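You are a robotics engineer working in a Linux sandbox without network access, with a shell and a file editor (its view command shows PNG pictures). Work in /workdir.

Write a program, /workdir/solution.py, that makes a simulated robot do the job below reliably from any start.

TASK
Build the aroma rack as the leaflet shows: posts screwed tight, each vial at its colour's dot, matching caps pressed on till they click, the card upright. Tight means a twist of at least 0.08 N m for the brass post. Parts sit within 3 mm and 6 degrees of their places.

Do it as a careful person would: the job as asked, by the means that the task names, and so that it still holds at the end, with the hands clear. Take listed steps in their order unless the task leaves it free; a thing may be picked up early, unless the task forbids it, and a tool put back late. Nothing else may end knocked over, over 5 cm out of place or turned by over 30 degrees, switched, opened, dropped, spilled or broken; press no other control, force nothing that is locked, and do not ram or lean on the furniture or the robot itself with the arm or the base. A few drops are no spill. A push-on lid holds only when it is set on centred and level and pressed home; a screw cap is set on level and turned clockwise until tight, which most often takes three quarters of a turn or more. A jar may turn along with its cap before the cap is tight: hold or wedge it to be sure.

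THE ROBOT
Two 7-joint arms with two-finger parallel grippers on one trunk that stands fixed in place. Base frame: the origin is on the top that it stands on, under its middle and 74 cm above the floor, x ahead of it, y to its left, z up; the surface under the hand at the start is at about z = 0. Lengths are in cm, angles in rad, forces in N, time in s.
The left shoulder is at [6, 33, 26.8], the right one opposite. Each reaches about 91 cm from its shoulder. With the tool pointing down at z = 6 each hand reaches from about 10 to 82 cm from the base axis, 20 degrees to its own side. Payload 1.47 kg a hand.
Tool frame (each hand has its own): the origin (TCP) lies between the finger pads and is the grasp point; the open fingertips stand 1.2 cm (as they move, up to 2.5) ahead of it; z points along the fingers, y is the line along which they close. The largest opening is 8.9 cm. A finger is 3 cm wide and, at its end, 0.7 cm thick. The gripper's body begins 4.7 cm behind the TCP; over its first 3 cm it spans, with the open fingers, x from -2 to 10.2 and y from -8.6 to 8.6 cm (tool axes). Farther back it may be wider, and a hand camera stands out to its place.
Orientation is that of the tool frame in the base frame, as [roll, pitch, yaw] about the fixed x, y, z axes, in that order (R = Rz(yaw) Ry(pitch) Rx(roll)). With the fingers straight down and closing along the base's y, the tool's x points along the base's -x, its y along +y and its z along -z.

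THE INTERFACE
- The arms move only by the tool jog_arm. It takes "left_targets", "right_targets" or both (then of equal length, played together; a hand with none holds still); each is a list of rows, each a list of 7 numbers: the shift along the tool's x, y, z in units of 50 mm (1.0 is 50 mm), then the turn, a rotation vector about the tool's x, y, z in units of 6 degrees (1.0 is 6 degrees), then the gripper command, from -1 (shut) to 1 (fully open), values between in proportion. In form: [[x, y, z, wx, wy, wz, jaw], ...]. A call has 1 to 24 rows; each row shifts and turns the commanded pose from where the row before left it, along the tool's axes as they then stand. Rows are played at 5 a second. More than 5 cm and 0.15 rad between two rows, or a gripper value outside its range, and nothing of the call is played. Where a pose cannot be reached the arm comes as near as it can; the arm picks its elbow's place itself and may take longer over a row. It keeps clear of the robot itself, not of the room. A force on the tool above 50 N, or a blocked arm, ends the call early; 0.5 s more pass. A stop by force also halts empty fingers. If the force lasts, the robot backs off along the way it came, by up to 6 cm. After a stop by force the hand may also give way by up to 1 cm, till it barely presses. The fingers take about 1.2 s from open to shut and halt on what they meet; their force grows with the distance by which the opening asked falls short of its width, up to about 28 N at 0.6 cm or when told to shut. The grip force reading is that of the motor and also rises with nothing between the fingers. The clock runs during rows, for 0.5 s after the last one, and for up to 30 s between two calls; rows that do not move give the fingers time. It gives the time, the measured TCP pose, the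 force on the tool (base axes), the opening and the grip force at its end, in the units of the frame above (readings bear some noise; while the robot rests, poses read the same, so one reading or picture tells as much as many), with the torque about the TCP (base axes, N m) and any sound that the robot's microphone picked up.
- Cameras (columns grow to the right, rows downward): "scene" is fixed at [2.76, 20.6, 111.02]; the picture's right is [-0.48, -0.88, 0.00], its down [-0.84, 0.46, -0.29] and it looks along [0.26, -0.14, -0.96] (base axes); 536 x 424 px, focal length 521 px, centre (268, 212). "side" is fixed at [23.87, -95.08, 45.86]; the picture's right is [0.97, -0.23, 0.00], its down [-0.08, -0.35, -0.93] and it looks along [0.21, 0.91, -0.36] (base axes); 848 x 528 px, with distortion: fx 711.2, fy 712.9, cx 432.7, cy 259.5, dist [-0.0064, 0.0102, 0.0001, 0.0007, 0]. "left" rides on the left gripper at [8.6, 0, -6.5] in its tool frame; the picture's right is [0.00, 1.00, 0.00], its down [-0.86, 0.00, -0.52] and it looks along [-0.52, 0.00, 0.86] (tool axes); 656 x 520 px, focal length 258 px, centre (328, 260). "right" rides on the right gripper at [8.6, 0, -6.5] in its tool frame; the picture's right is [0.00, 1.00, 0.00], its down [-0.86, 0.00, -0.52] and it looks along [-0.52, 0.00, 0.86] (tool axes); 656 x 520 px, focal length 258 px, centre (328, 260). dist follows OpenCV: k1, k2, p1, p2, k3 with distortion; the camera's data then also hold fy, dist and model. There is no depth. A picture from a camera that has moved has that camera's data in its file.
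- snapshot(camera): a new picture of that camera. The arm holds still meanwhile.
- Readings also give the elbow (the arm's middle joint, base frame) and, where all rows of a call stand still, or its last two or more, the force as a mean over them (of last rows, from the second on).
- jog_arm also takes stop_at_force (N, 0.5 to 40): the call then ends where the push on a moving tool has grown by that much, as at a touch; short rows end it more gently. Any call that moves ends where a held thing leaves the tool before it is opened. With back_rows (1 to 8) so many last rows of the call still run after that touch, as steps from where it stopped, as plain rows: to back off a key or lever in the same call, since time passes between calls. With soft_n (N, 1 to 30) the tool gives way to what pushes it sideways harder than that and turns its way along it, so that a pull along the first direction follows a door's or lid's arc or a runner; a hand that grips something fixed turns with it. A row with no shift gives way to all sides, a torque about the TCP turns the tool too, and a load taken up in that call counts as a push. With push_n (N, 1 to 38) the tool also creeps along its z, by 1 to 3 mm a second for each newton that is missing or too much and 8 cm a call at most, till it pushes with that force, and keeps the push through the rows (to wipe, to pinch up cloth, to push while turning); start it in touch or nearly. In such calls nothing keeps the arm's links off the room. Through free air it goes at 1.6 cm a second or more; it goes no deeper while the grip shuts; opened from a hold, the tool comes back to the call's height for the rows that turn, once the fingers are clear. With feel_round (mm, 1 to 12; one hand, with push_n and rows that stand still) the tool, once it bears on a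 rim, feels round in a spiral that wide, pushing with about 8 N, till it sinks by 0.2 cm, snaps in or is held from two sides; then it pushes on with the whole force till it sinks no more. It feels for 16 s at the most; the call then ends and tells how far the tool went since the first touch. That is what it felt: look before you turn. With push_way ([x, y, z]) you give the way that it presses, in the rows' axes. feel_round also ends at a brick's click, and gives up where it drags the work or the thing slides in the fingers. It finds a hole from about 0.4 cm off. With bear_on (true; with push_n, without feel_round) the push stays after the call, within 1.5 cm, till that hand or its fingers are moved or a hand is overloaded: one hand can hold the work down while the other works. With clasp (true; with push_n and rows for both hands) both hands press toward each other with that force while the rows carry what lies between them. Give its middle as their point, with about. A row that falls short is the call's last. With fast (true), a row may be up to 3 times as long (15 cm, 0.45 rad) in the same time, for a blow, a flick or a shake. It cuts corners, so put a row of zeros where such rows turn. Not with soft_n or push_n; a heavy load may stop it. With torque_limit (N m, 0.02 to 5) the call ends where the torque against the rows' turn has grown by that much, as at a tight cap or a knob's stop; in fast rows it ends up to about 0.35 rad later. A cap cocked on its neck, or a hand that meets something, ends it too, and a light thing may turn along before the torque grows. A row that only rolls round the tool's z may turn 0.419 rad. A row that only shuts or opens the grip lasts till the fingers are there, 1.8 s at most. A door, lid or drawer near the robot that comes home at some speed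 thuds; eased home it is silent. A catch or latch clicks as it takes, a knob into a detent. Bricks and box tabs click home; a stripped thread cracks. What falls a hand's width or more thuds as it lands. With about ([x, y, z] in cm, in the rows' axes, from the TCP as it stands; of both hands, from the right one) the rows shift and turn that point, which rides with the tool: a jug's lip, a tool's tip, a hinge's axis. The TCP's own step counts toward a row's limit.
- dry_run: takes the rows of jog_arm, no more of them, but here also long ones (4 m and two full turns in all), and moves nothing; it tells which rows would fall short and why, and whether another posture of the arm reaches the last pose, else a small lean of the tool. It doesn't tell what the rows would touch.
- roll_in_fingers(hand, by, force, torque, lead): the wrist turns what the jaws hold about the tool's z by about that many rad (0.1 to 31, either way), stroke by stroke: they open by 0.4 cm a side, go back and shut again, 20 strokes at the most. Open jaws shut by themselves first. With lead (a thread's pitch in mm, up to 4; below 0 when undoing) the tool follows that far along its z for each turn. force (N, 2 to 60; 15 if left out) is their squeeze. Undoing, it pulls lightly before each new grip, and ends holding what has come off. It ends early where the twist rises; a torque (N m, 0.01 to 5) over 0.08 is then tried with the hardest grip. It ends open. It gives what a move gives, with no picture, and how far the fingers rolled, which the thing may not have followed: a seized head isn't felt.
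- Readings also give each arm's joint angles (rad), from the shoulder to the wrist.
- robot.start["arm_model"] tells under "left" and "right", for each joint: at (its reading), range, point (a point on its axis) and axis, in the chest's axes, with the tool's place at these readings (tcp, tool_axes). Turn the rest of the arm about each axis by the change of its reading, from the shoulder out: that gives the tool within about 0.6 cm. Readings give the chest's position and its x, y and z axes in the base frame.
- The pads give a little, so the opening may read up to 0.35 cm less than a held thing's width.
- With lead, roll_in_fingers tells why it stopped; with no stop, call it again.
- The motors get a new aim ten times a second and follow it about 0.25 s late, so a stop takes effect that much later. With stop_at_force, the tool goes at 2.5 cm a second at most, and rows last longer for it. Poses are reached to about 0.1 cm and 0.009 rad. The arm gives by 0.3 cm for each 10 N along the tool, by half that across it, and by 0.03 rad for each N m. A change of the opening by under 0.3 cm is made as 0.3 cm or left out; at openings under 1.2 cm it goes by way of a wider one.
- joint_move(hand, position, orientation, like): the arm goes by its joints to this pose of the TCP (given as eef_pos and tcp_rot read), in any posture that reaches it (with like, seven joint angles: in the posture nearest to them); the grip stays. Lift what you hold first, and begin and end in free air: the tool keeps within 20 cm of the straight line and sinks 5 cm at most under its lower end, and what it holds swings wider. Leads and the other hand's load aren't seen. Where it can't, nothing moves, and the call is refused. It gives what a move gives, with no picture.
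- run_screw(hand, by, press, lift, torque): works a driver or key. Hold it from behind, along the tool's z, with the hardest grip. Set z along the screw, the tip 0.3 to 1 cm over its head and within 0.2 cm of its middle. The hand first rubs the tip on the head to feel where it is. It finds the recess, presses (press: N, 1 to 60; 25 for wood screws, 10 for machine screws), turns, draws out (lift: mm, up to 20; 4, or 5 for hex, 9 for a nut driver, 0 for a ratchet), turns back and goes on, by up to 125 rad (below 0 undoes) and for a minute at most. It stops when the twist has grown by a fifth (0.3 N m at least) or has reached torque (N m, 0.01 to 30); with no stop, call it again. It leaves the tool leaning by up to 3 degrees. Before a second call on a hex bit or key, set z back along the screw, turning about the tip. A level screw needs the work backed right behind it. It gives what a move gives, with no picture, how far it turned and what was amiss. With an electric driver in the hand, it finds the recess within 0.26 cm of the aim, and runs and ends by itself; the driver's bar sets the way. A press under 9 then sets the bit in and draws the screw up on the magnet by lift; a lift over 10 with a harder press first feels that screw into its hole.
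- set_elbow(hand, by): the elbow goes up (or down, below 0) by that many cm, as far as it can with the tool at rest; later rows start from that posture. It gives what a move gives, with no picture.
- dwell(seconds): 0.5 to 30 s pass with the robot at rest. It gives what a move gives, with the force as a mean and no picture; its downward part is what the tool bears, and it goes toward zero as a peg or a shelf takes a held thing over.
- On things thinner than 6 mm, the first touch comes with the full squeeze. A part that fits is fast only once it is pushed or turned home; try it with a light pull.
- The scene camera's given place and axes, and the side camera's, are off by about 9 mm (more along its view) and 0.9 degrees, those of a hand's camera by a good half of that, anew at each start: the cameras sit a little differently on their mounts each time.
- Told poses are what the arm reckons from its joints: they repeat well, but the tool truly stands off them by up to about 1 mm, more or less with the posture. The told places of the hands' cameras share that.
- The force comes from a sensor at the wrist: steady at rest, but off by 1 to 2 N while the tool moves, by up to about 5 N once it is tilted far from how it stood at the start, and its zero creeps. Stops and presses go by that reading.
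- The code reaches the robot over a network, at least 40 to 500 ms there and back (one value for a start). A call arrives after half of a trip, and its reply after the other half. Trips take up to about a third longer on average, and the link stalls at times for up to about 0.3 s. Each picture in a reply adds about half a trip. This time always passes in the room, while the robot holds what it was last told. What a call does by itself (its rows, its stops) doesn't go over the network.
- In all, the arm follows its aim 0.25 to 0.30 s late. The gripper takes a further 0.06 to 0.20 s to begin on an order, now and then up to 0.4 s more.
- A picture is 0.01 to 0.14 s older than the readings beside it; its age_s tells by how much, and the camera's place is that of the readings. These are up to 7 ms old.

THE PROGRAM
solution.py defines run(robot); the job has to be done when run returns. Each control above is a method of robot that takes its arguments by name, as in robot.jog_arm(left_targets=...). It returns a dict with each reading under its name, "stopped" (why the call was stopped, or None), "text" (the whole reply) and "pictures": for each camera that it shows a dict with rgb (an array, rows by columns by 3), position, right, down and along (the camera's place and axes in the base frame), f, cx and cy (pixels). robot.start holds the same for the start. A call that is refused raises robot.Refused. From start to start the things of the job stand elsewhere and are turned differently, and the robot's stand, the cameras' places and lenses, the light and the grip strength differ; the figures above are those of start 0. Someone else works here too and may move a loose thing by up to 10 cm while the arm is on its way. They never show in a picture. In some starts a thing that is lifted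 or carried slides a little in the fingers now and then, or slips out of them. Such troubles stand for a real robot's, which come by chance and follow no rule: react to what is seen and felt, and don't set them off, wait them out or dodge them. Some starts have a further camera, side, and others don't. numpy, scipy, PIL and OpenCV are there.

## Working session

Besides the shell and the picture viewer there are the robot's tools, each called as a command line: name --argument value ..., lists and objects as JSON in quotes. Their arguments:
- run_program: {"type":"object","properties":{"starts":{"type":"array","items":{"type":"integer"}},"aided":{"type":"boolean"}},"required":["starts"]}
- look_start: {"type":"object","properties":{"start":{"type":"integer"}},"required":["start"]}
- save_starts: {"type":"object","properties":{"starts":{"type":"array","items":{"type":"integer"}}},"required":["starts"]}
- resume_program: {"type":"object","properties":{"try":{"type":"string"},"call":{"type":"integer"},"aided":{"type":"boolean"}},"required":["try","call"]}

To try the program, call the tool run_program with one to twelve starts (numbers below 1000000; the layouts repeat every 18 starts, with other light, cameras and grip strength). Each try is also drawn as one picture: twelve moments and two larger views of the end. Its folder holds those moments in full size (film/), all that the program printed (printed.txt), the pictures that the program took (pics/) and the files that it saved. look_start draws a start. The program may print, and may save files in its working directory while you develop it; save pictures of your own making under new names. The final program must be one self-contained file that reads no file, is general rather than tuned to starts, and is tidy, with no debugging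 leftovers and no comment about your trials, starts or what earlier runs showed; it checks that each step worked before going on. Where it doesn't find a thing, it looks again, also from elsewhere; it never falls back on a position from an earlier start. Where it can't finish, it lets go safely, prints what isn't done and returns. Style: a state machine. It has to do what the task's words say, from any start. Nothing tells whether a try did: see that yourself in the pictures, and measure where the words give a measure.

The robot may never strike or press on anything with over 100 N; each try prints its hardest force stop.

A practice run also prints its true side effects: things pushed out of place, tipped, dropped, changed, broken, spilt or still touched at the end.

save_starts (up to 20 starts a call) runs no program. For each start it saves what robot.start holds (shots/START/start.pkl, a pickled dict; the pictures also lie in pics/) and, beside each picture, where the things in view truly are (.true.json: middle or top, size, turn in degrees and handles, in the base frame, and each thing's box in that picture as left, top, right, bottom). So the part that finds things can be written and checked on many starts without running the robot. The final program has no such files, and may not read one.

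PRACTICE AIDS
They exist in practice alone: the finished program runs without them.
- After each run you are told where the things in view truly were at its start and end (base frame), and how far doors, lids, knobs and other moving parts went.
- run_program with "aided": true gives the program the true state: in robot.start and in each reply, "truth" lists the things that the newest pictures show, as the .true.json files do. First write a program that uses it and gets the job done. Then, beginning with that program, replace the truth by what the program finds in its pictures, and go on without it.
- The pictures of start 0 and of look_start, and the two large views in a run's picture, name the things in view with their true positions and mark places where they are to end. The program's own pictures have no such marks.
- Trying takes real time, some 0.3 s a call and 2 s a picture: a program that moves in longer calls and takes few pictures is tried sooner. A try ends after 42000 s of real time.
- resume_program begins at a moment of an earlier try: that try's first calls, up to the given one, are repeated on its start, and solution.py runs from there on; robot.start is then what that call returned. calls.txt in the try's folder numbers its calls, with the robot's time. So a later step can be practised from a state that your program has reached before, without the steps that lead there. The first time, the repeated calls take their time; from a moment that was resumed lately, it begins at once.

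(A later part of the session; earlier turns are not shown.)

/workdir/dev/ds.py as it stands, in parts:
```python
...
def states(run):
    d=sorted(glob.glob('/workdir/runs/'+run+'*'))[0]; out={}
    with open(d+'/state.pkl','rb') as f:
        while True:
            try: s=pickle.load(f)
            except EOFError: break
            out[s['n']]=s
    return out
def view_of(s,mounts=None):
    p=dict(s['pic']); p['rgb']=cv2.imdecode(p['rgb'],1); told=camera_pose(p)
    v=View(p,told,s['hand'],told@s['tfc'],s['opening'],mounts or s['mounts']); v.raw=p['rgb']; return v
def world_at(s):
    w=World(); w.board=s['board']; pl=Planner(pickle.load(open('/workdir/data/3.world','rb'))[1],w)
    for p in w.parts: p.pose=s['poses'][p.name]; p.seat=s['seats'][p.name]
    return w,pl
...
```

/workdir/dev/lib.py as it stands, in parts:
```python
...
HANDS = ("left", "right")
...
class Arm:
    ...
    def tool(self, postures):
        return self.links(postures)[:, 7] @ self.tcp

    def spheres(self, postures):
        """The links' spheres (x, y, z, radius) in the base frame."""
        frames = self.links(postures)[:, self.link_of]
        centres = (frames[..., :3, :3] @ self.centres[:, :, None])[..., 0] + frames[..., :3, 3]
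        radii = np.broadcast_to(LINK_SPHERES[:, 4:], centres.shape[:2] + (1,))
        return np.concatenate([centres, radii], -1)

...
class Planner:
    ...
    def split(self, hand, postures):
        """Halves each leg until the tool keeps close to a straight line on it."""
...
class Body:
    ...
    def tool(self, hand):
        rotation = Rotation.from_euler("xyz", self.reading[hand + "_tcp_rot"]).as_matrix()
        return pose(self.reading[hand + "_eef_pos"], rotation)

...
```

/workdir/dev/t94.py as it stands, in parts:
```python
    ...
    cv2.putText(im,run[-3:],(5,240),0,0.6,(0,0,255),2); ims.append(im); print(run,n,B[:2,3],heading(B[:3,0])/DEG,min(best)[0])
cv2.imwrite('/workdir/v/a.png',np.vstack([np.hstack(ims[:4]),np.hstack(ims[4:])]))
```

View /workdir/runs/063_start516/film.png

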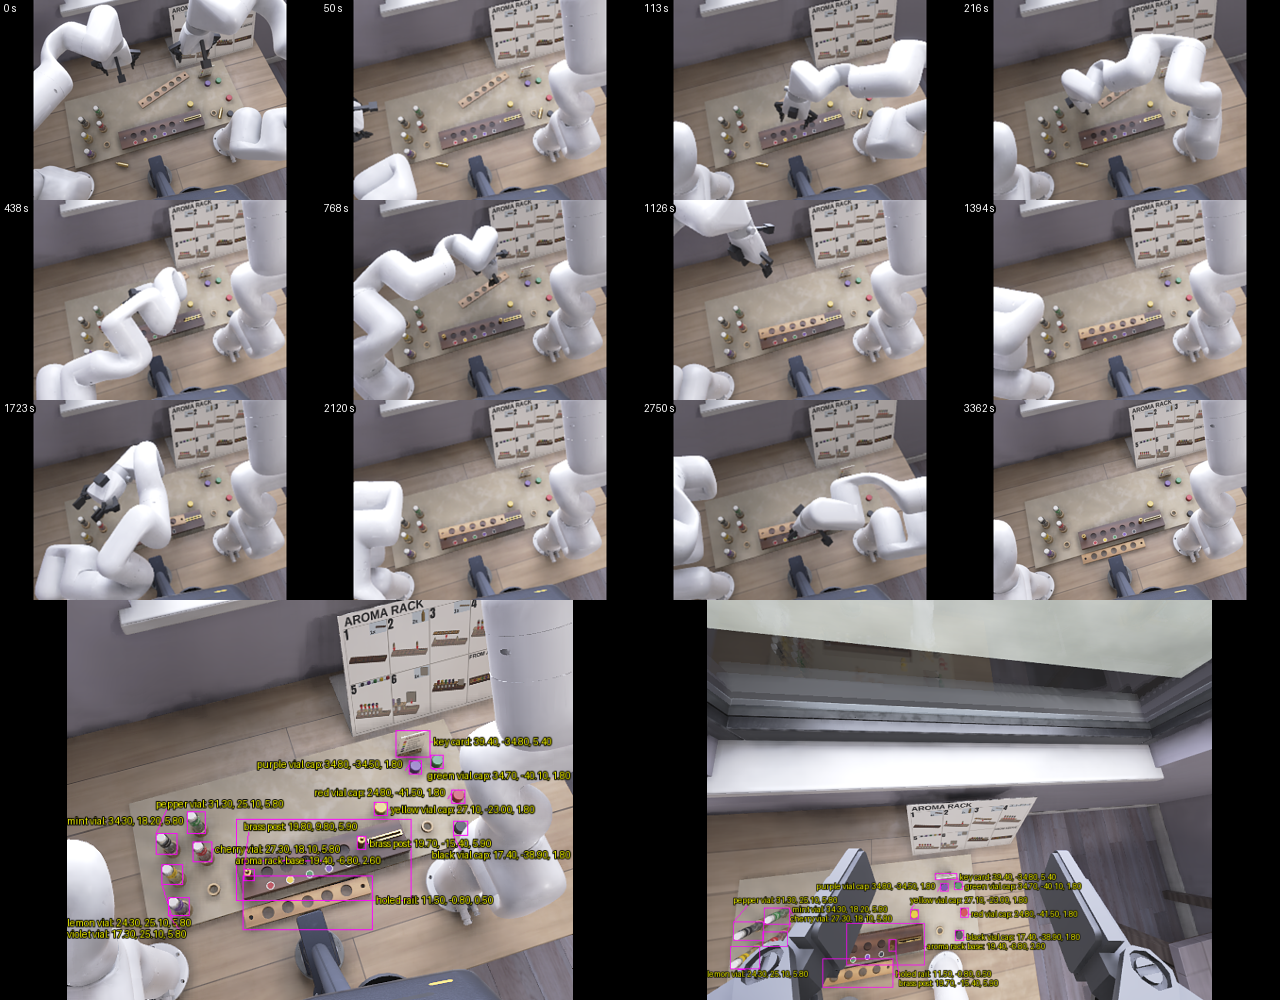

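```bash
cd /workdir && dev/build.sh dev >/dev/null; cp data/final_060.py solution.py; sed -n '20,122p;192,204p' src/g_find.py; cat dev/ds.py | head -50
```

```text
class TopView:
    """A patch of the table as a grid, on which pictures are laid out as if seen from above."""

    def __init__(self, low=TABLE_LOW, high=TABLE_HIGH, step=0.15):
        self.low, self.step = np.maximum(low, TABLE_LOW), step
        axes = [np.arange(a, max(b, a + 1), step) for a, b in zip(self.low, np.minimum(high, TABLE_HIGH))]
        self.points = np.stack(np.meshgrid(*axes, [0.0], indexing="ij"), -1)[:, :, 0].astype(np.float32)

    def lay(self, view, image, height):
        """The image on the grid at that height, and how much each cell of it is worth."""
        frame = view.frame.astype(np.float32)
        offsets = self.points - frame[:3, 3]
        offsets[..., 2] += height
        local = cv2.transform(offsets, frame[:3, :3].T)
        pixels = view.centre.astype(np.float32) + view.focus * local[..., :2] / np.maximum(local[..., 2:], 0.1)
        steepness = -offsets[..., 2] / np.sqrt(np.einsum("ijk,ijk->ij", offsets, offsets))
        worth = view.read(view.clear, pixels / 8) * np.clip(5 * (steepness - 0.5), 0, 1)
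        return view.read(image, pixels), worth * cv2.inRange(pixels, (4, 4), tuple(view.size - 5.0)) / 255

    def edge_field(self, views, height):
        """The edges that the views agree on at that height, as doubled angles of their normals."""
        field, total = 0.0, 0.0
        for view in views:
            lab, worth = self.lay(view, view.lab, height)
            dx, dy = (cv2.Sobel(lab, -1, *order, scale=1 / 8) for order in ((0, 1), (1, 0)))
            xx, yy, xy = ((a * b).sum(-1) for a, b in ((dx, dx), (dy, dy), (dx, dy)))
            field = field + np.dstack([xx - yy, 2 * xy]) * (worth / (xx + yy + 1.5 ** 2))[..., None]
            total = total + worth
        return field / np.maximum(total, min(len(views), 1.5))[..., None]

    def match(self, field, outline, yaw=0.0):
        """For each cell, how well the edges follow a flat outline that is centred on it."""
        cells = np.round((outline.points @ turn(EZ * yaw).T)[:, :2] / self.step).astype(int)
        angles = 2 * (np.arctan2(outline.tangents[:, 1], outline.tangents[:, 0]) + yaw)
        half = np.abs(cells).max(0)
        result = 0.0
        for channel, weights in enumerate((np.cos(angles), np.sin(angles))):
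            kernel = np.zeros(2 * half + 1, np.float32)
            np.add.at(kernel, tuple((cells + half).T), -weights / len(cells))
            result = result + cv2.filter2D(field[..., channel], -1, kernel, borderType=cv2.BORDER_CONSTANT)
        return result

    def rings(self, field, radius):
        return self.match(field, Outline([], 0.1).circles(radius, [0], 0, 0))

    def peaks(self, scores, count, apart=1.2, least=0.0):
        size = 2 * round(apart / self.step) + 1
        tops = (scores >= cv2.dilate(scores, np.ones((size, size), np.uint8))) & (scores > least)
        return self.points[tops][np.argsort(-scores[tops])[:count]].astype(float)

    def read(self, scores, points):
        cells = ((points[..., :2] - self.low) / self.step)[..., ::-1].astype(np.float32)
        return cv2.remap(scores, cells, None, cv2.INTER_LINEAR)

    def rows(self, combs, count, yaws):
        """Poses at which rows of five circles, given as (ring scores, sideways offset), fit best."""
        middles = self.peaks(combs[0][0], 60)
        if not len(middles):
            return []
        along = np.array([level(yaw) for yaw in yaws])
        scores = np.mean([np.sqrt(np.maximum(self.read(cv2.dilate(rings, None), middles[:, None] + x * along
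                                                       + y * np.cross(EZ, along)), 0))
                          for rings, y in combs for x in HOLES], 0)
        return [(scores[index].max(), flat_pose(*middles[index], yaws[scores[index].argmax()]))
                for index in np.argsort(-scores.max(1))[:count]]

    def colour_map(self, views, colour, height):
        """How much the views agree on seeing the colour at that height over each cell."""
        agreed, total = 0.0, 0.0
        for view in views:
            layer, worth = self.lay(view, view.likeness(colour), height)
            agreed, total = agreed + layer * worth, total + worth
        return agreed / np.maximum(total, 0.7)


def patch_around(point, reach):
    return TopView(point[:2] - reach, point[:2] + reach)


def middle_of(part, frame=None):
    frame = part.pose if frame is None else frame
    return apply(frame, EZ * HEIGHTS[part.kind] / 2)


def is_fallen(part):
    return part.kind in PAINTED and abs(part.pose[2, 2]) < 0.97


def nearest_views(views, point, count, hiders=()):
    views = [view for view in views if view.shows(point[None], hiders, 12)[0]]
    return sorted(views, key=lambda view: length(view.frame[:3, 3] - point))[:count]


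def doubt_of(shift, rise, lean, spin):
    return np.array([shift, shift, rise, lean, lean, spin])


def fit_lying(outline, frame, middle, views, reaches, hiders=(), rise=0.3, lean=0.15):
    """Fits a round part that lies on its side, or leans on a low edge."""
    pivot = flat_pose(*middle, heading(frame[:3, 2]))
    return fit(outline, frame, views, np.array([0.6, 0.6, rise, 1e-3, lean, 0.25]), reaches, pivot, hiders)


    return [COLOURS[index] for index in columns] if np.sort(table[rows, columns])[1] > 0.4 else None


def bedded(part, frame, world):
    """A flat part's pose, with the fit's small errors of height and tilt taken out."""
    under = apply(frame, COVERS[part.kind][:, :3]) - COVERS[part.kind][:, 3:] * EZ
    floors, floor = world.floor(under), float(world.floor(frame[:3, 3]))
    if floors.max() == floor and np.abs(under[:, 2] - floor).max() < 0.4:
        return pose((*frame[:2, 3], floor), align(frame[:3, 2], EZ) @ frame[:3, :3])
    return shifted(frame, max(0.0, (floors - under[:, 2]).max()) * EZ)


def find_rail(views, world, top):
import sys,pickle,time; sys.path.insert(0,'/workdir/dev')
from lib import *
from viz import tile
np.set_printoptions(precision=2,suppress=True,linewidth=220)
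ALL=list(range(18))+[108,115]
def load(s):
    d=pickle.load(open(f'/workdir/data/{s}.pkl','rb')); mounts={h:np.eye(4) for h in HANDS}; views=[]
    for l in d['log']:
        p=dict(l['pic']); p['rgb']=cv2.imdecode(p['rgb'],1)
        v=View(p,camera_pose(p),l['cam'],l['tool'],l['opening'],mounts); v.tag=l['tag']; v.raw=p['rgb']; views.append(v)
    return views,d['truth'],d['start']
def get(truth,name): return [t for t in truth if name in t['name']]
def draw(v,items,scale=2,crop=None,hiders=()):
    im=cv2.resize(np.ascontiguousarray(v.raw[:,:,::-1]),None,fx=scale,fy=scale,interpolation=cv2.INTER_CUBIC)
    allp=[]
    for o,f in items:
        P,T=o.seen(f,v,hiders)
        for u in v.project(P):
            allp.append(u); cv2.circle(im,tuple(np.round(((u+0.5)*scale-0.5)*16).astype(int)),14,(0,255,0),-1,cv2.LINE_AA,4)
    if crop is not None:
        c=(v.project(np.array(crop[0],float))+0.5)*scale
        im=cv2.getRectSubPix(im,(crop[1],crop[1] if len(crop)<3 else crop[2]),tuple(map(float,np.round(c))))
    return im
def vortho(v,frame,xr,yr,res=0.02,grid=1):
    import viz
    return viz.ortho(v.raw,frame[:3,3],frame[:3,0],frame[:3,1],xr,yr,res,grid,pr=v.project)
def loadcal(s):
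    views,truth,start=load(s); m,F=pickle.load(open(f'/workdir/data/{s}.cal','rb')); views[0].mounts.update(m)
    w=World(); b=get(truth,'board')[0]; w.board=flat_pose(*b['centre'][:2],0,(b['yaw']+90)*DEG); w.base.pose=F
    return views,truth,w,start
import glob
def states(run):
    d=sorted(glob.glob('/workdir/runs/'+run+'*'))[0]; out={}
    with open(d+'/state.pkl','rb') as f:
        while True:
            try: s=pickle.load(f)
            except EOFError: break
            out[s['n']]=s
    return out
def view_of(s,mounts=None):
    p=dict(s['pic']); p['rgb']=cv2.imdecode(p['rgb'],1); told=camera_pose(p)
    v=View(p,told,s['hand'],told@s['tfc'],s['opening'],mounts or s['mounts']); v.raw=p['rgb']; return v
def world_at(s):
    w=World(); w.board=s['board']; pl=Planner(pickle.load(open('/workdir/data/3.world','rb'))[1],w)
    for p in w.parts: p.pose=s['poses'][p.name]; p.seat=s['seats'][p.name]
    return w,pl
def eyes_of(w):
    e=Eyes.__new__(Eyes); e.world=w; return e
def tname(p): return {'vial': NAMES.get(p.colour), 'cap': p.colour}.get(p.kind, p.kind)
def terr(p,truth):
```

```bash
cd /workdir/dev && cat > t_rail.py <<'EOF'
from ds import *
S=states('063')
w,pl=world_at(S[59])
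print('board',w.board[:3,3])
# where the arm was stopped
arm=pl.arms['left']
for q in ([-2.79,-0.85,-0.41,2.67,-0.18,0.93,-0.46],[-2.83,-0.84,-0.37,2.67,-0.14,0.93,-0.5],[-2.55,-1.34,-0.19,2.18,0.4,1.48,-0.66]):
    q=np.array([q]); T=arm.tool(q)[0]; sp=arm.spheres(q)[0]
    print('tool',T[:3,3],T[:3,2],T[:3,0],'max y',(sp[:,1]+sp[:,3]).max(), 'min x',(sp[:,0]-sp[:,3]).min())
for n in (100,101,102,103,168,169,170,171,188,189,190,191,253,254,255,256):
    s=S[n]; q=s['q']['left'][None]; T=arm.tool(q)[0]; sp=arm.spheres(q)[0]
    print(n,s['hand'],q[0],T[:3,3],'max y',(sp[:,1]+sp[:,3]).max().round(1),'min x',(sp[:,0]-sp[:,3]).min().round(1))
ims=[]
for n in (59,60,61,101,102,169,170,190,255):
    im=view_of(S[n]).raw[:,:,::-1].copy(); cv2.putText(im,str(n),(5,25),0,0.8,(0,0,255),2); ims.append(im)
cv2.imwrite('/workdir/v/a.png',np.vstack([np.hstack(ims[i:i+3]) for i in (0,3,6)]))
EOF
python t_rail.py
```

```text
board [29.9  -6.92  0.  ]
tool [-27.27  32.42  27.17] [-0.33  0.17 -0.93] [-0.78  0.5   0.37] max y 47.05789428625128 min x -25.615193247378226
tool [-27.2   32.59  27.27] [-0.33  0.16 -0.93] [-0.78  0.51  0.37] max y 47.16406431436978 min x -25.559766871769195
tool [-5.07 43.88 58.53] [-0.32  0.78 -0.54] [-0.13  0.53  0.84] max y 46.18569827264068 min x -3.6688169356790583
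100 left [-2.8  -0.88 -0.26  2.69  0.15  1.71 -2.41] [-6.9  39.73 24.03] max y 47.1 min x -22.8
101 left [-2.34 -1.1  -0.67  2.87 -0.14  1.55 -2.06] [-5.6  40.42 18.21] max y 45.0 min x -21.5
102 left [-2.72 -1.08  0.01  2.84 -0.13  1.59 -0.61] [-8.14 35.78 20.97] max y 46.8 min x -16.0
103 left [ 1.13 -0.25  0.03  2.38  0.01  1.   -1.46] [21.4  -2.45 19.96] max y 43.2 min x -8.4
168 left [-2.34 -1.1  -0.68  2.87 -0.14  1.55 -2.06] [-5.59 40.5  18.18] max y 45.0 min x -21.5
169 left [-2.34 -1.1  -0.68  2.87 -0.14  1.55 -2.06] [-5.59 40.5  18.18] max y 45.0 min x -21.5
170 left [-2.72 -1.08  0.02  2.84 -0.14  1.59 -0.6 ] [-8.18 35.74 21.01] max y 46.9 min x -15.9
171 left [ 1.14 -0.22  0.02  2.35  0.    1.   -1.98] [21.62 -3.28 20.02] max y 42.3 min x -8.2
188 left [-2.8  -0.88 -0.26  2.69  0.15  1.71 -2.41] [-6.89 39.72 24.06] max y 47.1 min x -22.8
189 left [-2.34 -1.1  -0.68  2.87 -0.14  1.55 -2.06] [-5.62 40.46 18.2 ] max y 45.0 min x -21.5
190 left [-2.72 -1.08  0.02  2.84 -0.13  1.6  -0.61] [-8.15 35.75 21.05] max y 46.9 min x -16.0
191 left [ 1.13 -0.24  0.03  2.38  0.01  1.   -1.46] [21.43 -2.49 19.99] max y 43.1 min x -8.3
253 left [-2.8  -0.88 -0.26  2.69  0.14  1.71 -2.41] [-6.9  39.66 24.05] max y 47.1 min x -22.8
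254 left [-2.34 -1.1  -0.68  2.87 -0.14  1.56 -2.06] [-5.55 40.37 18.18] max y 45.0 min x -21.5
255 left [-2.72 -1.08  0.01  2.84 -0.14  1.59 -0.61] [-8.15 35.72 20.97] max y 46.9 min x -15.9
256 right [-3.   -1.24 -0.21  2.14  0.68  1.69 -0.95] [-5.34 43.61 58.48] max y 47.5 min x -3.8
```

View /workdir/v/a.png

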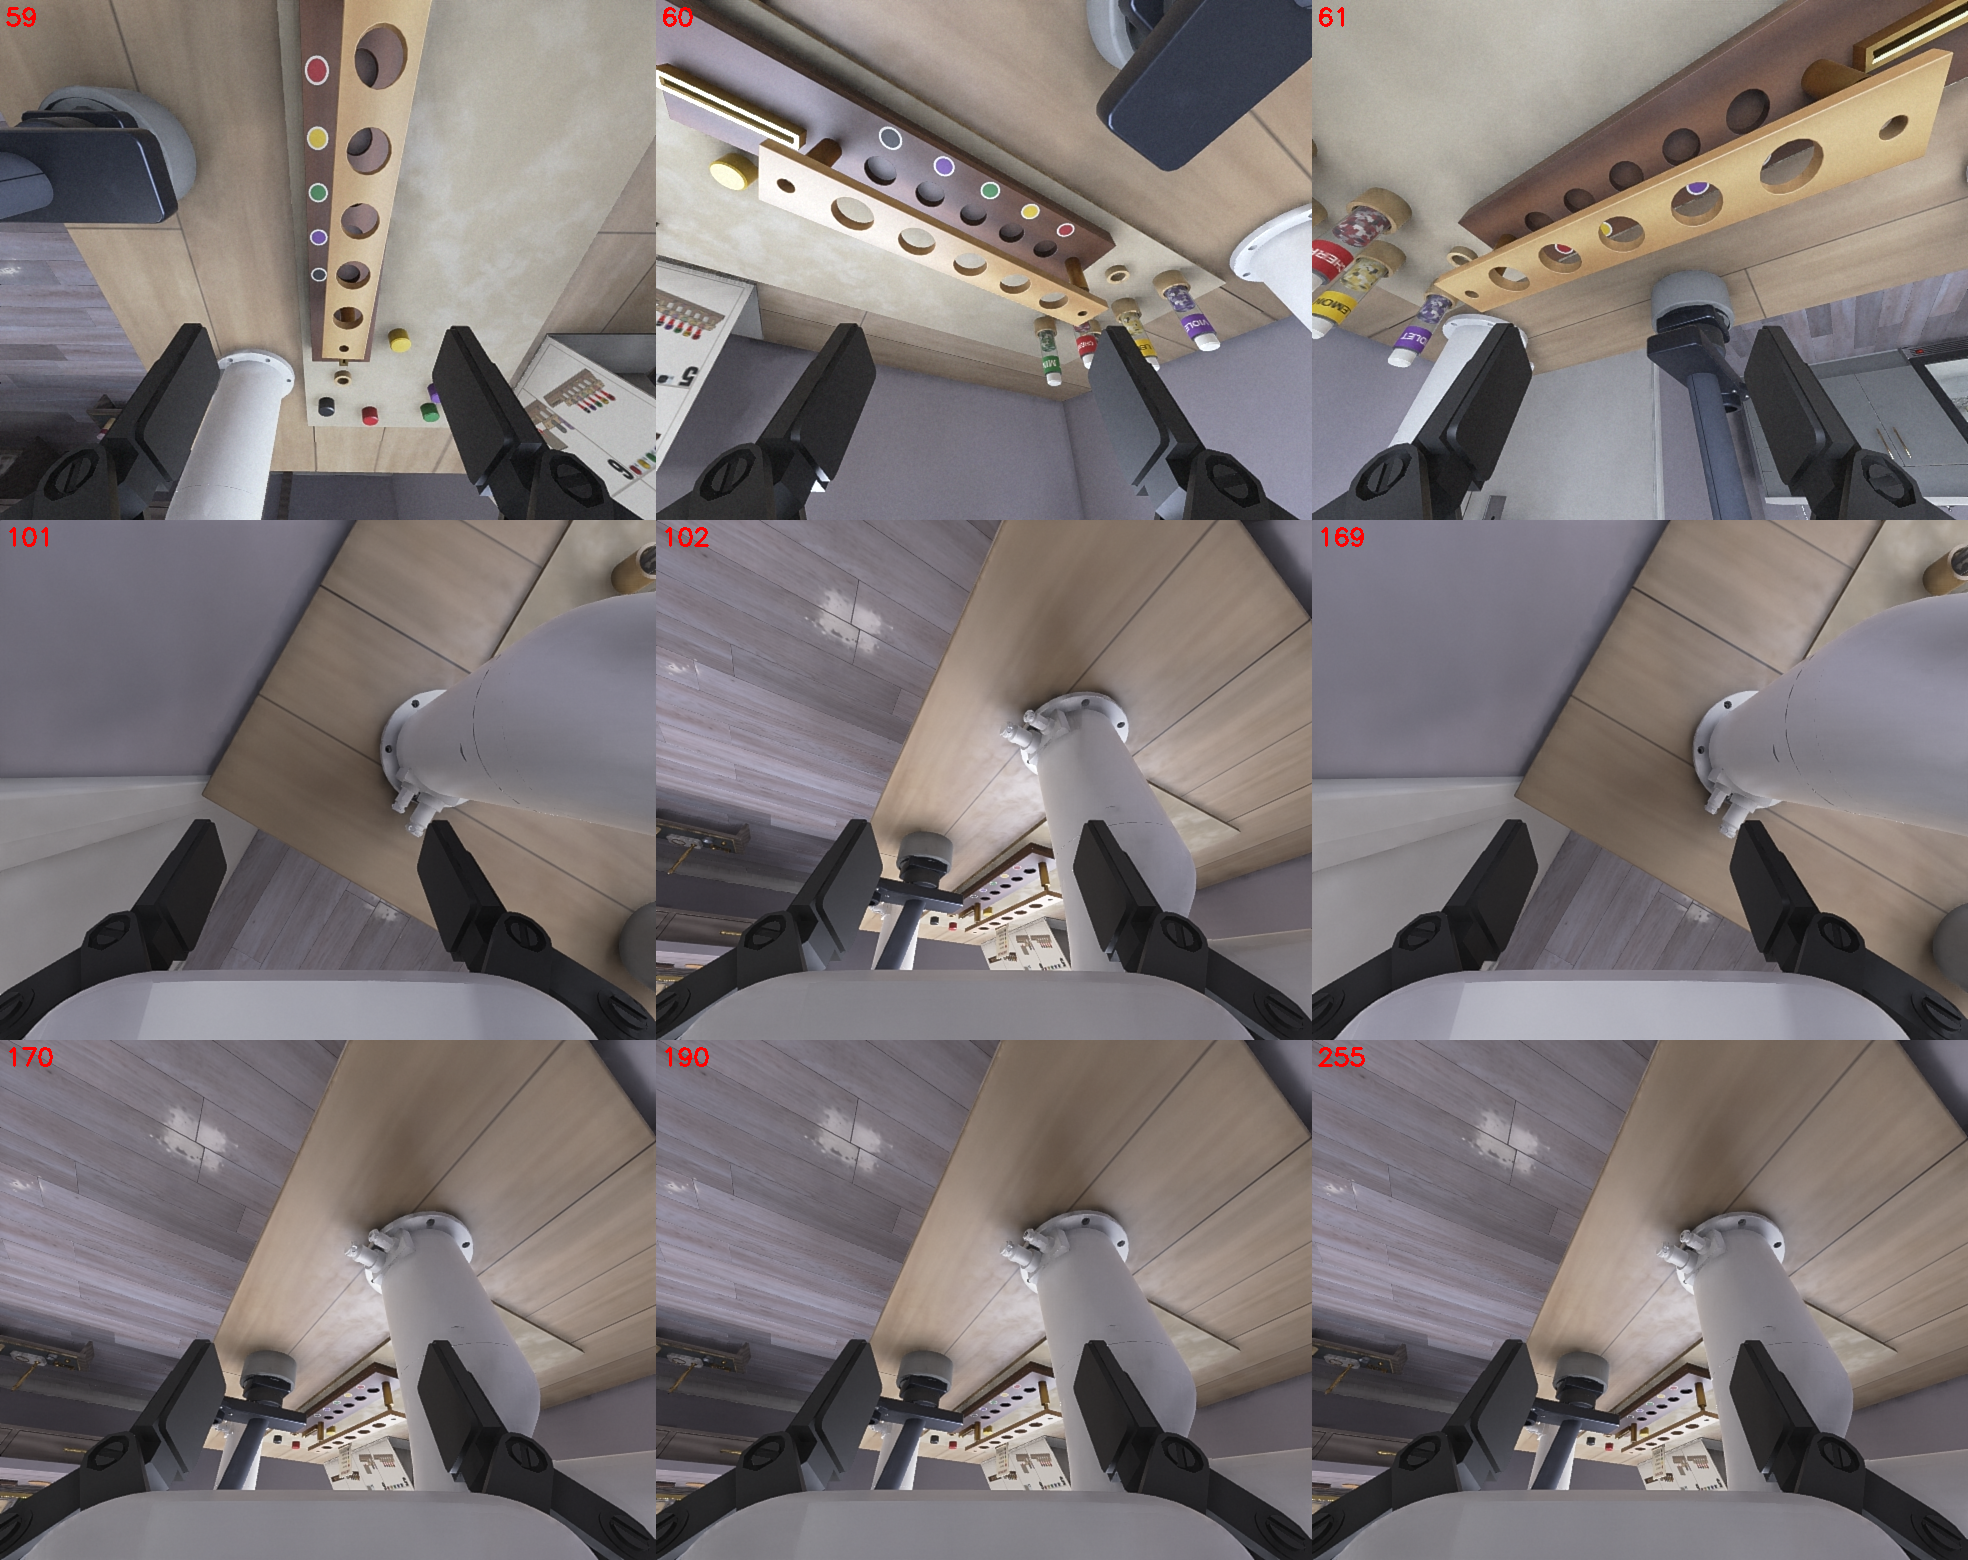

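```bash
cd /workdir/dev && cat > t_q.py <<'EOF'
from ds import *
import os
S=states('063')
w,pl=world_at(S[59])
for n in range(72,103):
    s=S[n]; h=s['hand']; arm=pl.arms[h]; q=s['q'][h][None]; T=arm.tool(q)[0]; sp=arm.spheres(q)[0]
    print(n,h,q[0],T[:3,3],'min x',(sp[:,0]-sp[:,3]).min().round(1))
rows={h:[] for h in HANDS}
for d in sorted(glob.glob('/workdir/runs/0[45]*')):
    if not os.path.exists(d+'/state.pkl'): continue
    for s in states(d.split('/')[-1]).values():
        h=s['hand']; q=s['q'][h]; arm=pl.arms[h]; sp=arm.spheres(q[None])[0]
        rows[h].append([*q,*arm.tool(q[None])[0,:3,3],(sp[:,0]-sp[:,3]).min()])
for h in HANDS:
    r=np.array(rows[h]); print(h,len(r))
    for p in (0,0.1,1,50,99,99.9,100): print(p,np.percentile(r,p,axis=0))
    print(pl.arms[h].low,pl.arms[h].high)
EOF
timeout 550 python t_q.py; sed -n 1,75p ../src/b_arm.py
```

```text
72 left [ 0.54 -0.23  0.01  2.27 -0.05  1.03  0.57] [42.02 12.03 23.93] min x -6.0
73 left [ 0.72 -0.52 -0.01  2.5   0.08  1.12 -1.06] [29.98  9.99 24.02] min x -9.3
74 left [ 2.44 -1.04 -0.46  2.91 -0.35  1.5   0.23] [ 1.38 18.84 15.87] min x -6.4
75 right [ 1.21  0.38  0.03  1.72  0.51  1.27 -2.11] [13.11 20.   18.25] min x -8.0
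76 left [-2.34 -1.1  -0.68  2.87 -0.14  1.55 -2.06] [-5.61 40.48 18.18] min x -21.5
77 left [-2.72 -1.07  0.02  2.84 -0.14  1.59 -0.61] [-8.23 35.77 21.  ] min x -16.1
78 left [ 2.78 -0.92  0.06  2.77  0.1   1.55  0.17] [-9.71 29.86 20.97] min x -20.1
79 left [ 1.16  0.01  0.2   2.29 -0.32  0.95 -1.06] [19.7  -6.7  14.35] min x -7.7
80 left [ 1.27 -0.14  0.02  2.52 -0.32  0.6  -2.11] [19.72 -6.96 14.32] min x -8.1
81 left [ 1.18 -0.12 -0.09  2.38 -0.01  0.87 -2.04] [24.66 -3.23 15.76] min x -7.8
82 left [ 1.09 -0.07  0.1   2.27  0.04  1.2   0.11] [18.89 -1.14 16.67] min x -7.4
83 left [ 1.2  -0.29 -0.02  2.42 -0.01  1.01 -0.38] [20.15 -1.58 19.98] min x -8.6
84 left [ 0.89 -0.24  0.08  2.39  0.33  1.03  1.32] [23.02 -1.61 19.86] min x -7.7
85 left [ 1.29 -0.37  0.01  2.64 -0.28  0.7  -2.16] [18.61 -2.31 17.18] min x -8.8
86 left [-0.12 -0.85 -0.01  2.71  0.01  1.2  -0.13] [31.97 36.01 23.97] min x -18.4
87 left [-0.3  -0.9  -0.    2.7   0.08  1.36 -1.9 ] [27.97 37.97 23.94] min x -20.2
88 left [ 0.   -0.9   0.54  2.61  0.34  1.4   1.85] [25.94 18.   23.99] min x -19.2
89 left [ 1.02 -0.49  0.04  2.48 -0.07  1.11  1.08] [24.    4.04 24.02] min x -9.5
90 left [ 0.54 -0.24  0.01  2.28 -0.05  1.03  0.57] [42.04 12.07 23.93] min x -6.0
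91 left [ 0.72 -0.52 -0.01  2.5   0.08  1.11 -1.06] [30.04 10.   23.96] min x -9.3
92 right [-0.12 -0.85 -0.01  2.71  0.01  1.2  -0.13] [ 32.1  -36.    24.02] min x -18.3
93 right [-0.58 -0.74 -0.02  2.62  0.07  1.31 -2.18] [ 28.05 -45.98  24.08] min x -17.1
94 right [ 0.7  -0.75  0.01  2.62 -0.07  1.33  2.29] [ 26.06 -17.97  24.03] min x -11.4
95 right [ 0.95 -0.61  0.04  2.56 -0.06  1.15  1.01] [24.04 -7.95 24.04] min x -10.2
96 right [ 0.54 -0.24  0.01  2.27 -0.05  1.03  0.58] [ 42.02 -12.02  24.06] min x -6.0
97 right [ 0.72 -0.52 -0.    2.5   0.08  1.11 -1.05] [30.01 -9.99 23.96] min x -9.3
98 right [ 1.42  0.    0.14  2.37  0.26  0.56 -0.75] [ 5.17 14.56 14.49] min x -8.4
99 right [ 1.64  0.12  0.06  2.17 -0.27  0.65 -2.28] [ 1.38 18.96 15.9 ] min x -8.5
100 left [-2.8  -0.88 -0.26  2.69  0.15  1.71 -2.41] [-6.9  39.73 24.03] min x -22.8
101 left [-2.34 -1.1  -0.67  2.87 -0.14  1.55 -2.06] [-5.6  40.42 18.21] min x -21.5
102 left [-2.72 -1.08  0.01  2.84 -0.13  1.59 -0.61] [-8.14 35.78 20.97] min x -16.0
left 5403
0 [ -2.63  -1.21  -1.63   0.38  -1.67  -1.15  -2.83  -8.18 -39.68   2.56 -26.29]
0.1 [ -0.81  -1.13  -0.8    0.46  -1.59  -0.46  -2.58   3.91 -39.66   2.66 -24.94]
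1 [ -0.5   -1.06  -0.34   0.68  -1.18   0.33  -2.48  11.93 -34.83   2.88 -22.53]
50 [ 0.97  0.2   0.02  2.15  0.    1.02  0.03 26.75 -8.72 11.68 -7.92]
99 [ 1.6   1.16  0.4   3.02  0.81  1.95  2.5  47.91 44.93 24.06 -1.84]
99.9 [ 1.68  1.24  0.95  3.15  1.16  2.21  2.58 58.35 49.06 24.2   1.03]
100 [ 2.54  1.28  0.99  3.16  1.2   2.33  2.6  59.28 51.43 74.43  1.15]
[-3.05 -2.02 -3.05 -0.05 -3.05 -1.66 -3.05] [3.05 2.06 3.05 3.16 3.05 3.11 3.05]
right 5407
0 [ -2.63  -1.51  -2.     0.37  -2.26  -0.79  -2.93  -8.17 -53.01   1.99 -27.6 ]
0.1 [ -1.72  -1.21  -2.     0.42  -1.52  -0.74  -2.83  -5.15 -46.06   2.3  -27.35]
1 [ -0.67  -1.04  -0.79   0.67  -0.95   0.33  -2.66   8.61 -45.86   3.06 -22.41]
50 [ 0.9  -0.06  0.02  2.38  0.    0.99 -0.3  28.18 -5.79 12.75 -7.7 ]
99 [ 1.75  1.08  0.77  3.06  0.77  1.95  2.45 58.42 33.57 24.15  1.  ]
99.9 [ 1.99  1.4   0.94  3.12  1.22  2.19  2.76 62.24 34.26 24.42  1.37]
100 [ 2.9   1.5   1.75  3.14  1.34  2.3   2.77 62.38 36.24 26.18  1.59]
[-3.05 -2.02 -3.05 -0.05 -3.05 -1.66 -3.05] [3.05 2.06 3.05 3.16 3.05 3.11 3.05]

# ---------------------------------------------------------------------------------------------
# The robot's body: kinematics and covering spheres
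# ---------------------------------------------------------------------------------------------

OPEN = 8.9
# Spheres of the right arm's links with all joints at zero, from its foot: link, x, y, z, radius.
# The left arm is its mirror image.
LINK_SPHERES = np.array([
    (1, 0, 0.5, 20, 4.9), (1, 0, 1.0, 26.8, 5.4), (2, 0, 5.0, 26.8, 5.2),
    (2, 0, 9.3, 26.3, 5.2), (2, 0, 9.3, 32.5, 4.8), (2, 0, 9.0, 38.5, 5.0), (2, 0, 4.5, 38.5, 4.9),
    (2, 0, 0, 39, 4.9), (2, 0, 0, 45, 4.7), (3, 1.5, -0.5, 50.5, 4.8), (3, 5.25, 0, 56.1, 5.0),
    (4, 5.25, -4.5, 56.1, 4.8), (4, 5.25, -9, 56.1, 4.8), (4, 1.5, -9, 61, 4.5),
    (4, -2.5, -8.5, 66, 4.6), (4, -2.5, -4.5, 66.5, 4.5), (4, -2.5, 0, 67, 4.6),
    (4, -2.5, 0, 72.5, 4.3), (5, -2.5, -0.5, 77.5, 4.4), (5, -2.5, -5, 81.5, 3.6),
    (5, -2.5, -8.5, 85.5, 3.4), (5, -2.5, -8.5, 90.3, 4.2), (6, -2.5, -4, 90.3, 4.2),
    (6, -2.5, 0.5, 90.3, 4.3), (6, -6.5, 0, 89.5, 4.2), (6, -10.1, 0, 88.5, 4.4),
    (6, -10.1, 0, 94, 4.2), (6, -10.1, 0, 97.5, 4.2)], float)
FOOT_RADIUS, COLUMN_RADIUS = 6.4, 4.9


def reach_of_tips(opening):
    """How far the fingertips stand ahead of the TCP: they swing on 5.5 cm links."""
    return math.sqrt(5.5 ** 2 - (opening / 2 - 0.89) ** 2) - 3.01


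def hand_spheres(opening):
    """Spheres (x, y, z, radius) in the tool frame that cover the gripper, the box on its back and the camera."""
    tip, pad = reach_of_tips(opening), opening / 2
    finger = [(x, pad + 0.32, tip - back, 0.33) for x in np.linspace(-1.2, 1.2, 5)
              for back in (0.33, 0.8, 1.3)]
    finger += [(x, pad + y, tip - 0.05, 0.05) for x in (-1.45, 1.45) for y in (0.05, 0.6)]
    finger += [(x, pad + 1.1, tip - 1.65, 0.15) for x in (-1.4, -0.5, 0.5, 1.4)]
    finger += [(x, pad + 0.62, tip - back, 0.65) for x in (-0.95, 0, 0.95) for back in (2.1, 3, 3.9)]
    finger += [(0, pad + 1.3, tip - 5.2, 1.4), (0, pad + 2.9, tip - 6.3, 1.2),
               (0, pad + 3.9, tip - 7.2, 1.1)]
    spheres = finger + [(x, -y, z, r) for x, y, z, r in finger]
    spheres += [(x, y, -6.1, 1.5) for x in (-1.2, 1.2) for y in (-3.7, -1.25, 1.25, 3.7)]
    spheres += [(0, y, z, 3.7) for y in (-1.7, 1.7) for z in (-9.5, -13)]
    spheres += [(-4.1, y, z, 1.8) for y in (-0.8, 0.8) for z in (-9, -10.8)]
    spheres += [(8.8, y, -6.9, 1.9) for y in (-0.6, 0.6)] + [(6.6, 0, -8.4, 1.0), (4.6, 0, -9.8, 1.0)]
    return np.array(spheres)


class Arm:
    """Kinematics of one arm; every method takes a batch of postures or poses."""

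    def __init__(self, model, chest):
        self.zero = np.array(model["at"], float)
        self.low, self.high = np.array(model["range"], float).T
        self.point = np.array(model["point"], float) + chest
        self.axis = unit(model["axis"])
        axes = Rotation.from_matrix(np.array(model["tool_axes"], float).T).as_matrix()
        self.tcp = pose(np.array(model["tcp"], float) + chest, axes)
        self.cross = np.array([np.cross(axis, -np.eye(3)) for axis in self.axis])
        links = self.links(np.zeros((1, 7)))[0]
        self.point = np.array([apply(f, p) for f, p in zip(links, self.point)])
        self.axis = np.array([f[:3, :3] @ a for f, a in zip(links, self.axis)])
        self.cross = np.array([np.cross(axis, -np.eye(3)) for axis in self.axis])
        self.tcp, self.zero = links[7] @ self.tcp, np.zeros(7)
        self.foot = self.point[0] * (1, 1, 0)
        self.sense = float(np.sign(self.axis[0, 2]))
        self.wrist_sense = float(np.sign(self.axis[6] @ self.tcp[:3, 2]))
        self.link_of = LINK_SPHERES[:, 0].astype(int)
        self.centres = LINK_SPHERES[:, 1:4] * (1, self.sense, 1) + self.foot

    def links(self, postures):
        """How each link has moved from the zero posture, the fixed foot first."""
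        angles = (np.asarray(postures, float) - self.zero)[..., None, None]
        turns = np.eye(3) + np.sin(angles) * self.cross + (1 - np.cos(angles)) * (self.cross @ self.cross)
        steps = np.zeros(turns.shape[:2] + (4, 4))
        steps[..., :3, :3], steps[..., 3, 3] = turns, 1
        steps[..., :3, 3] = self.point - (turns @ self.point[:, :, None])[..., 0]
        frames = [np.broadcast_to(np.eye(4), steps[:, 0].shape)]
        for joint in range(7):
```

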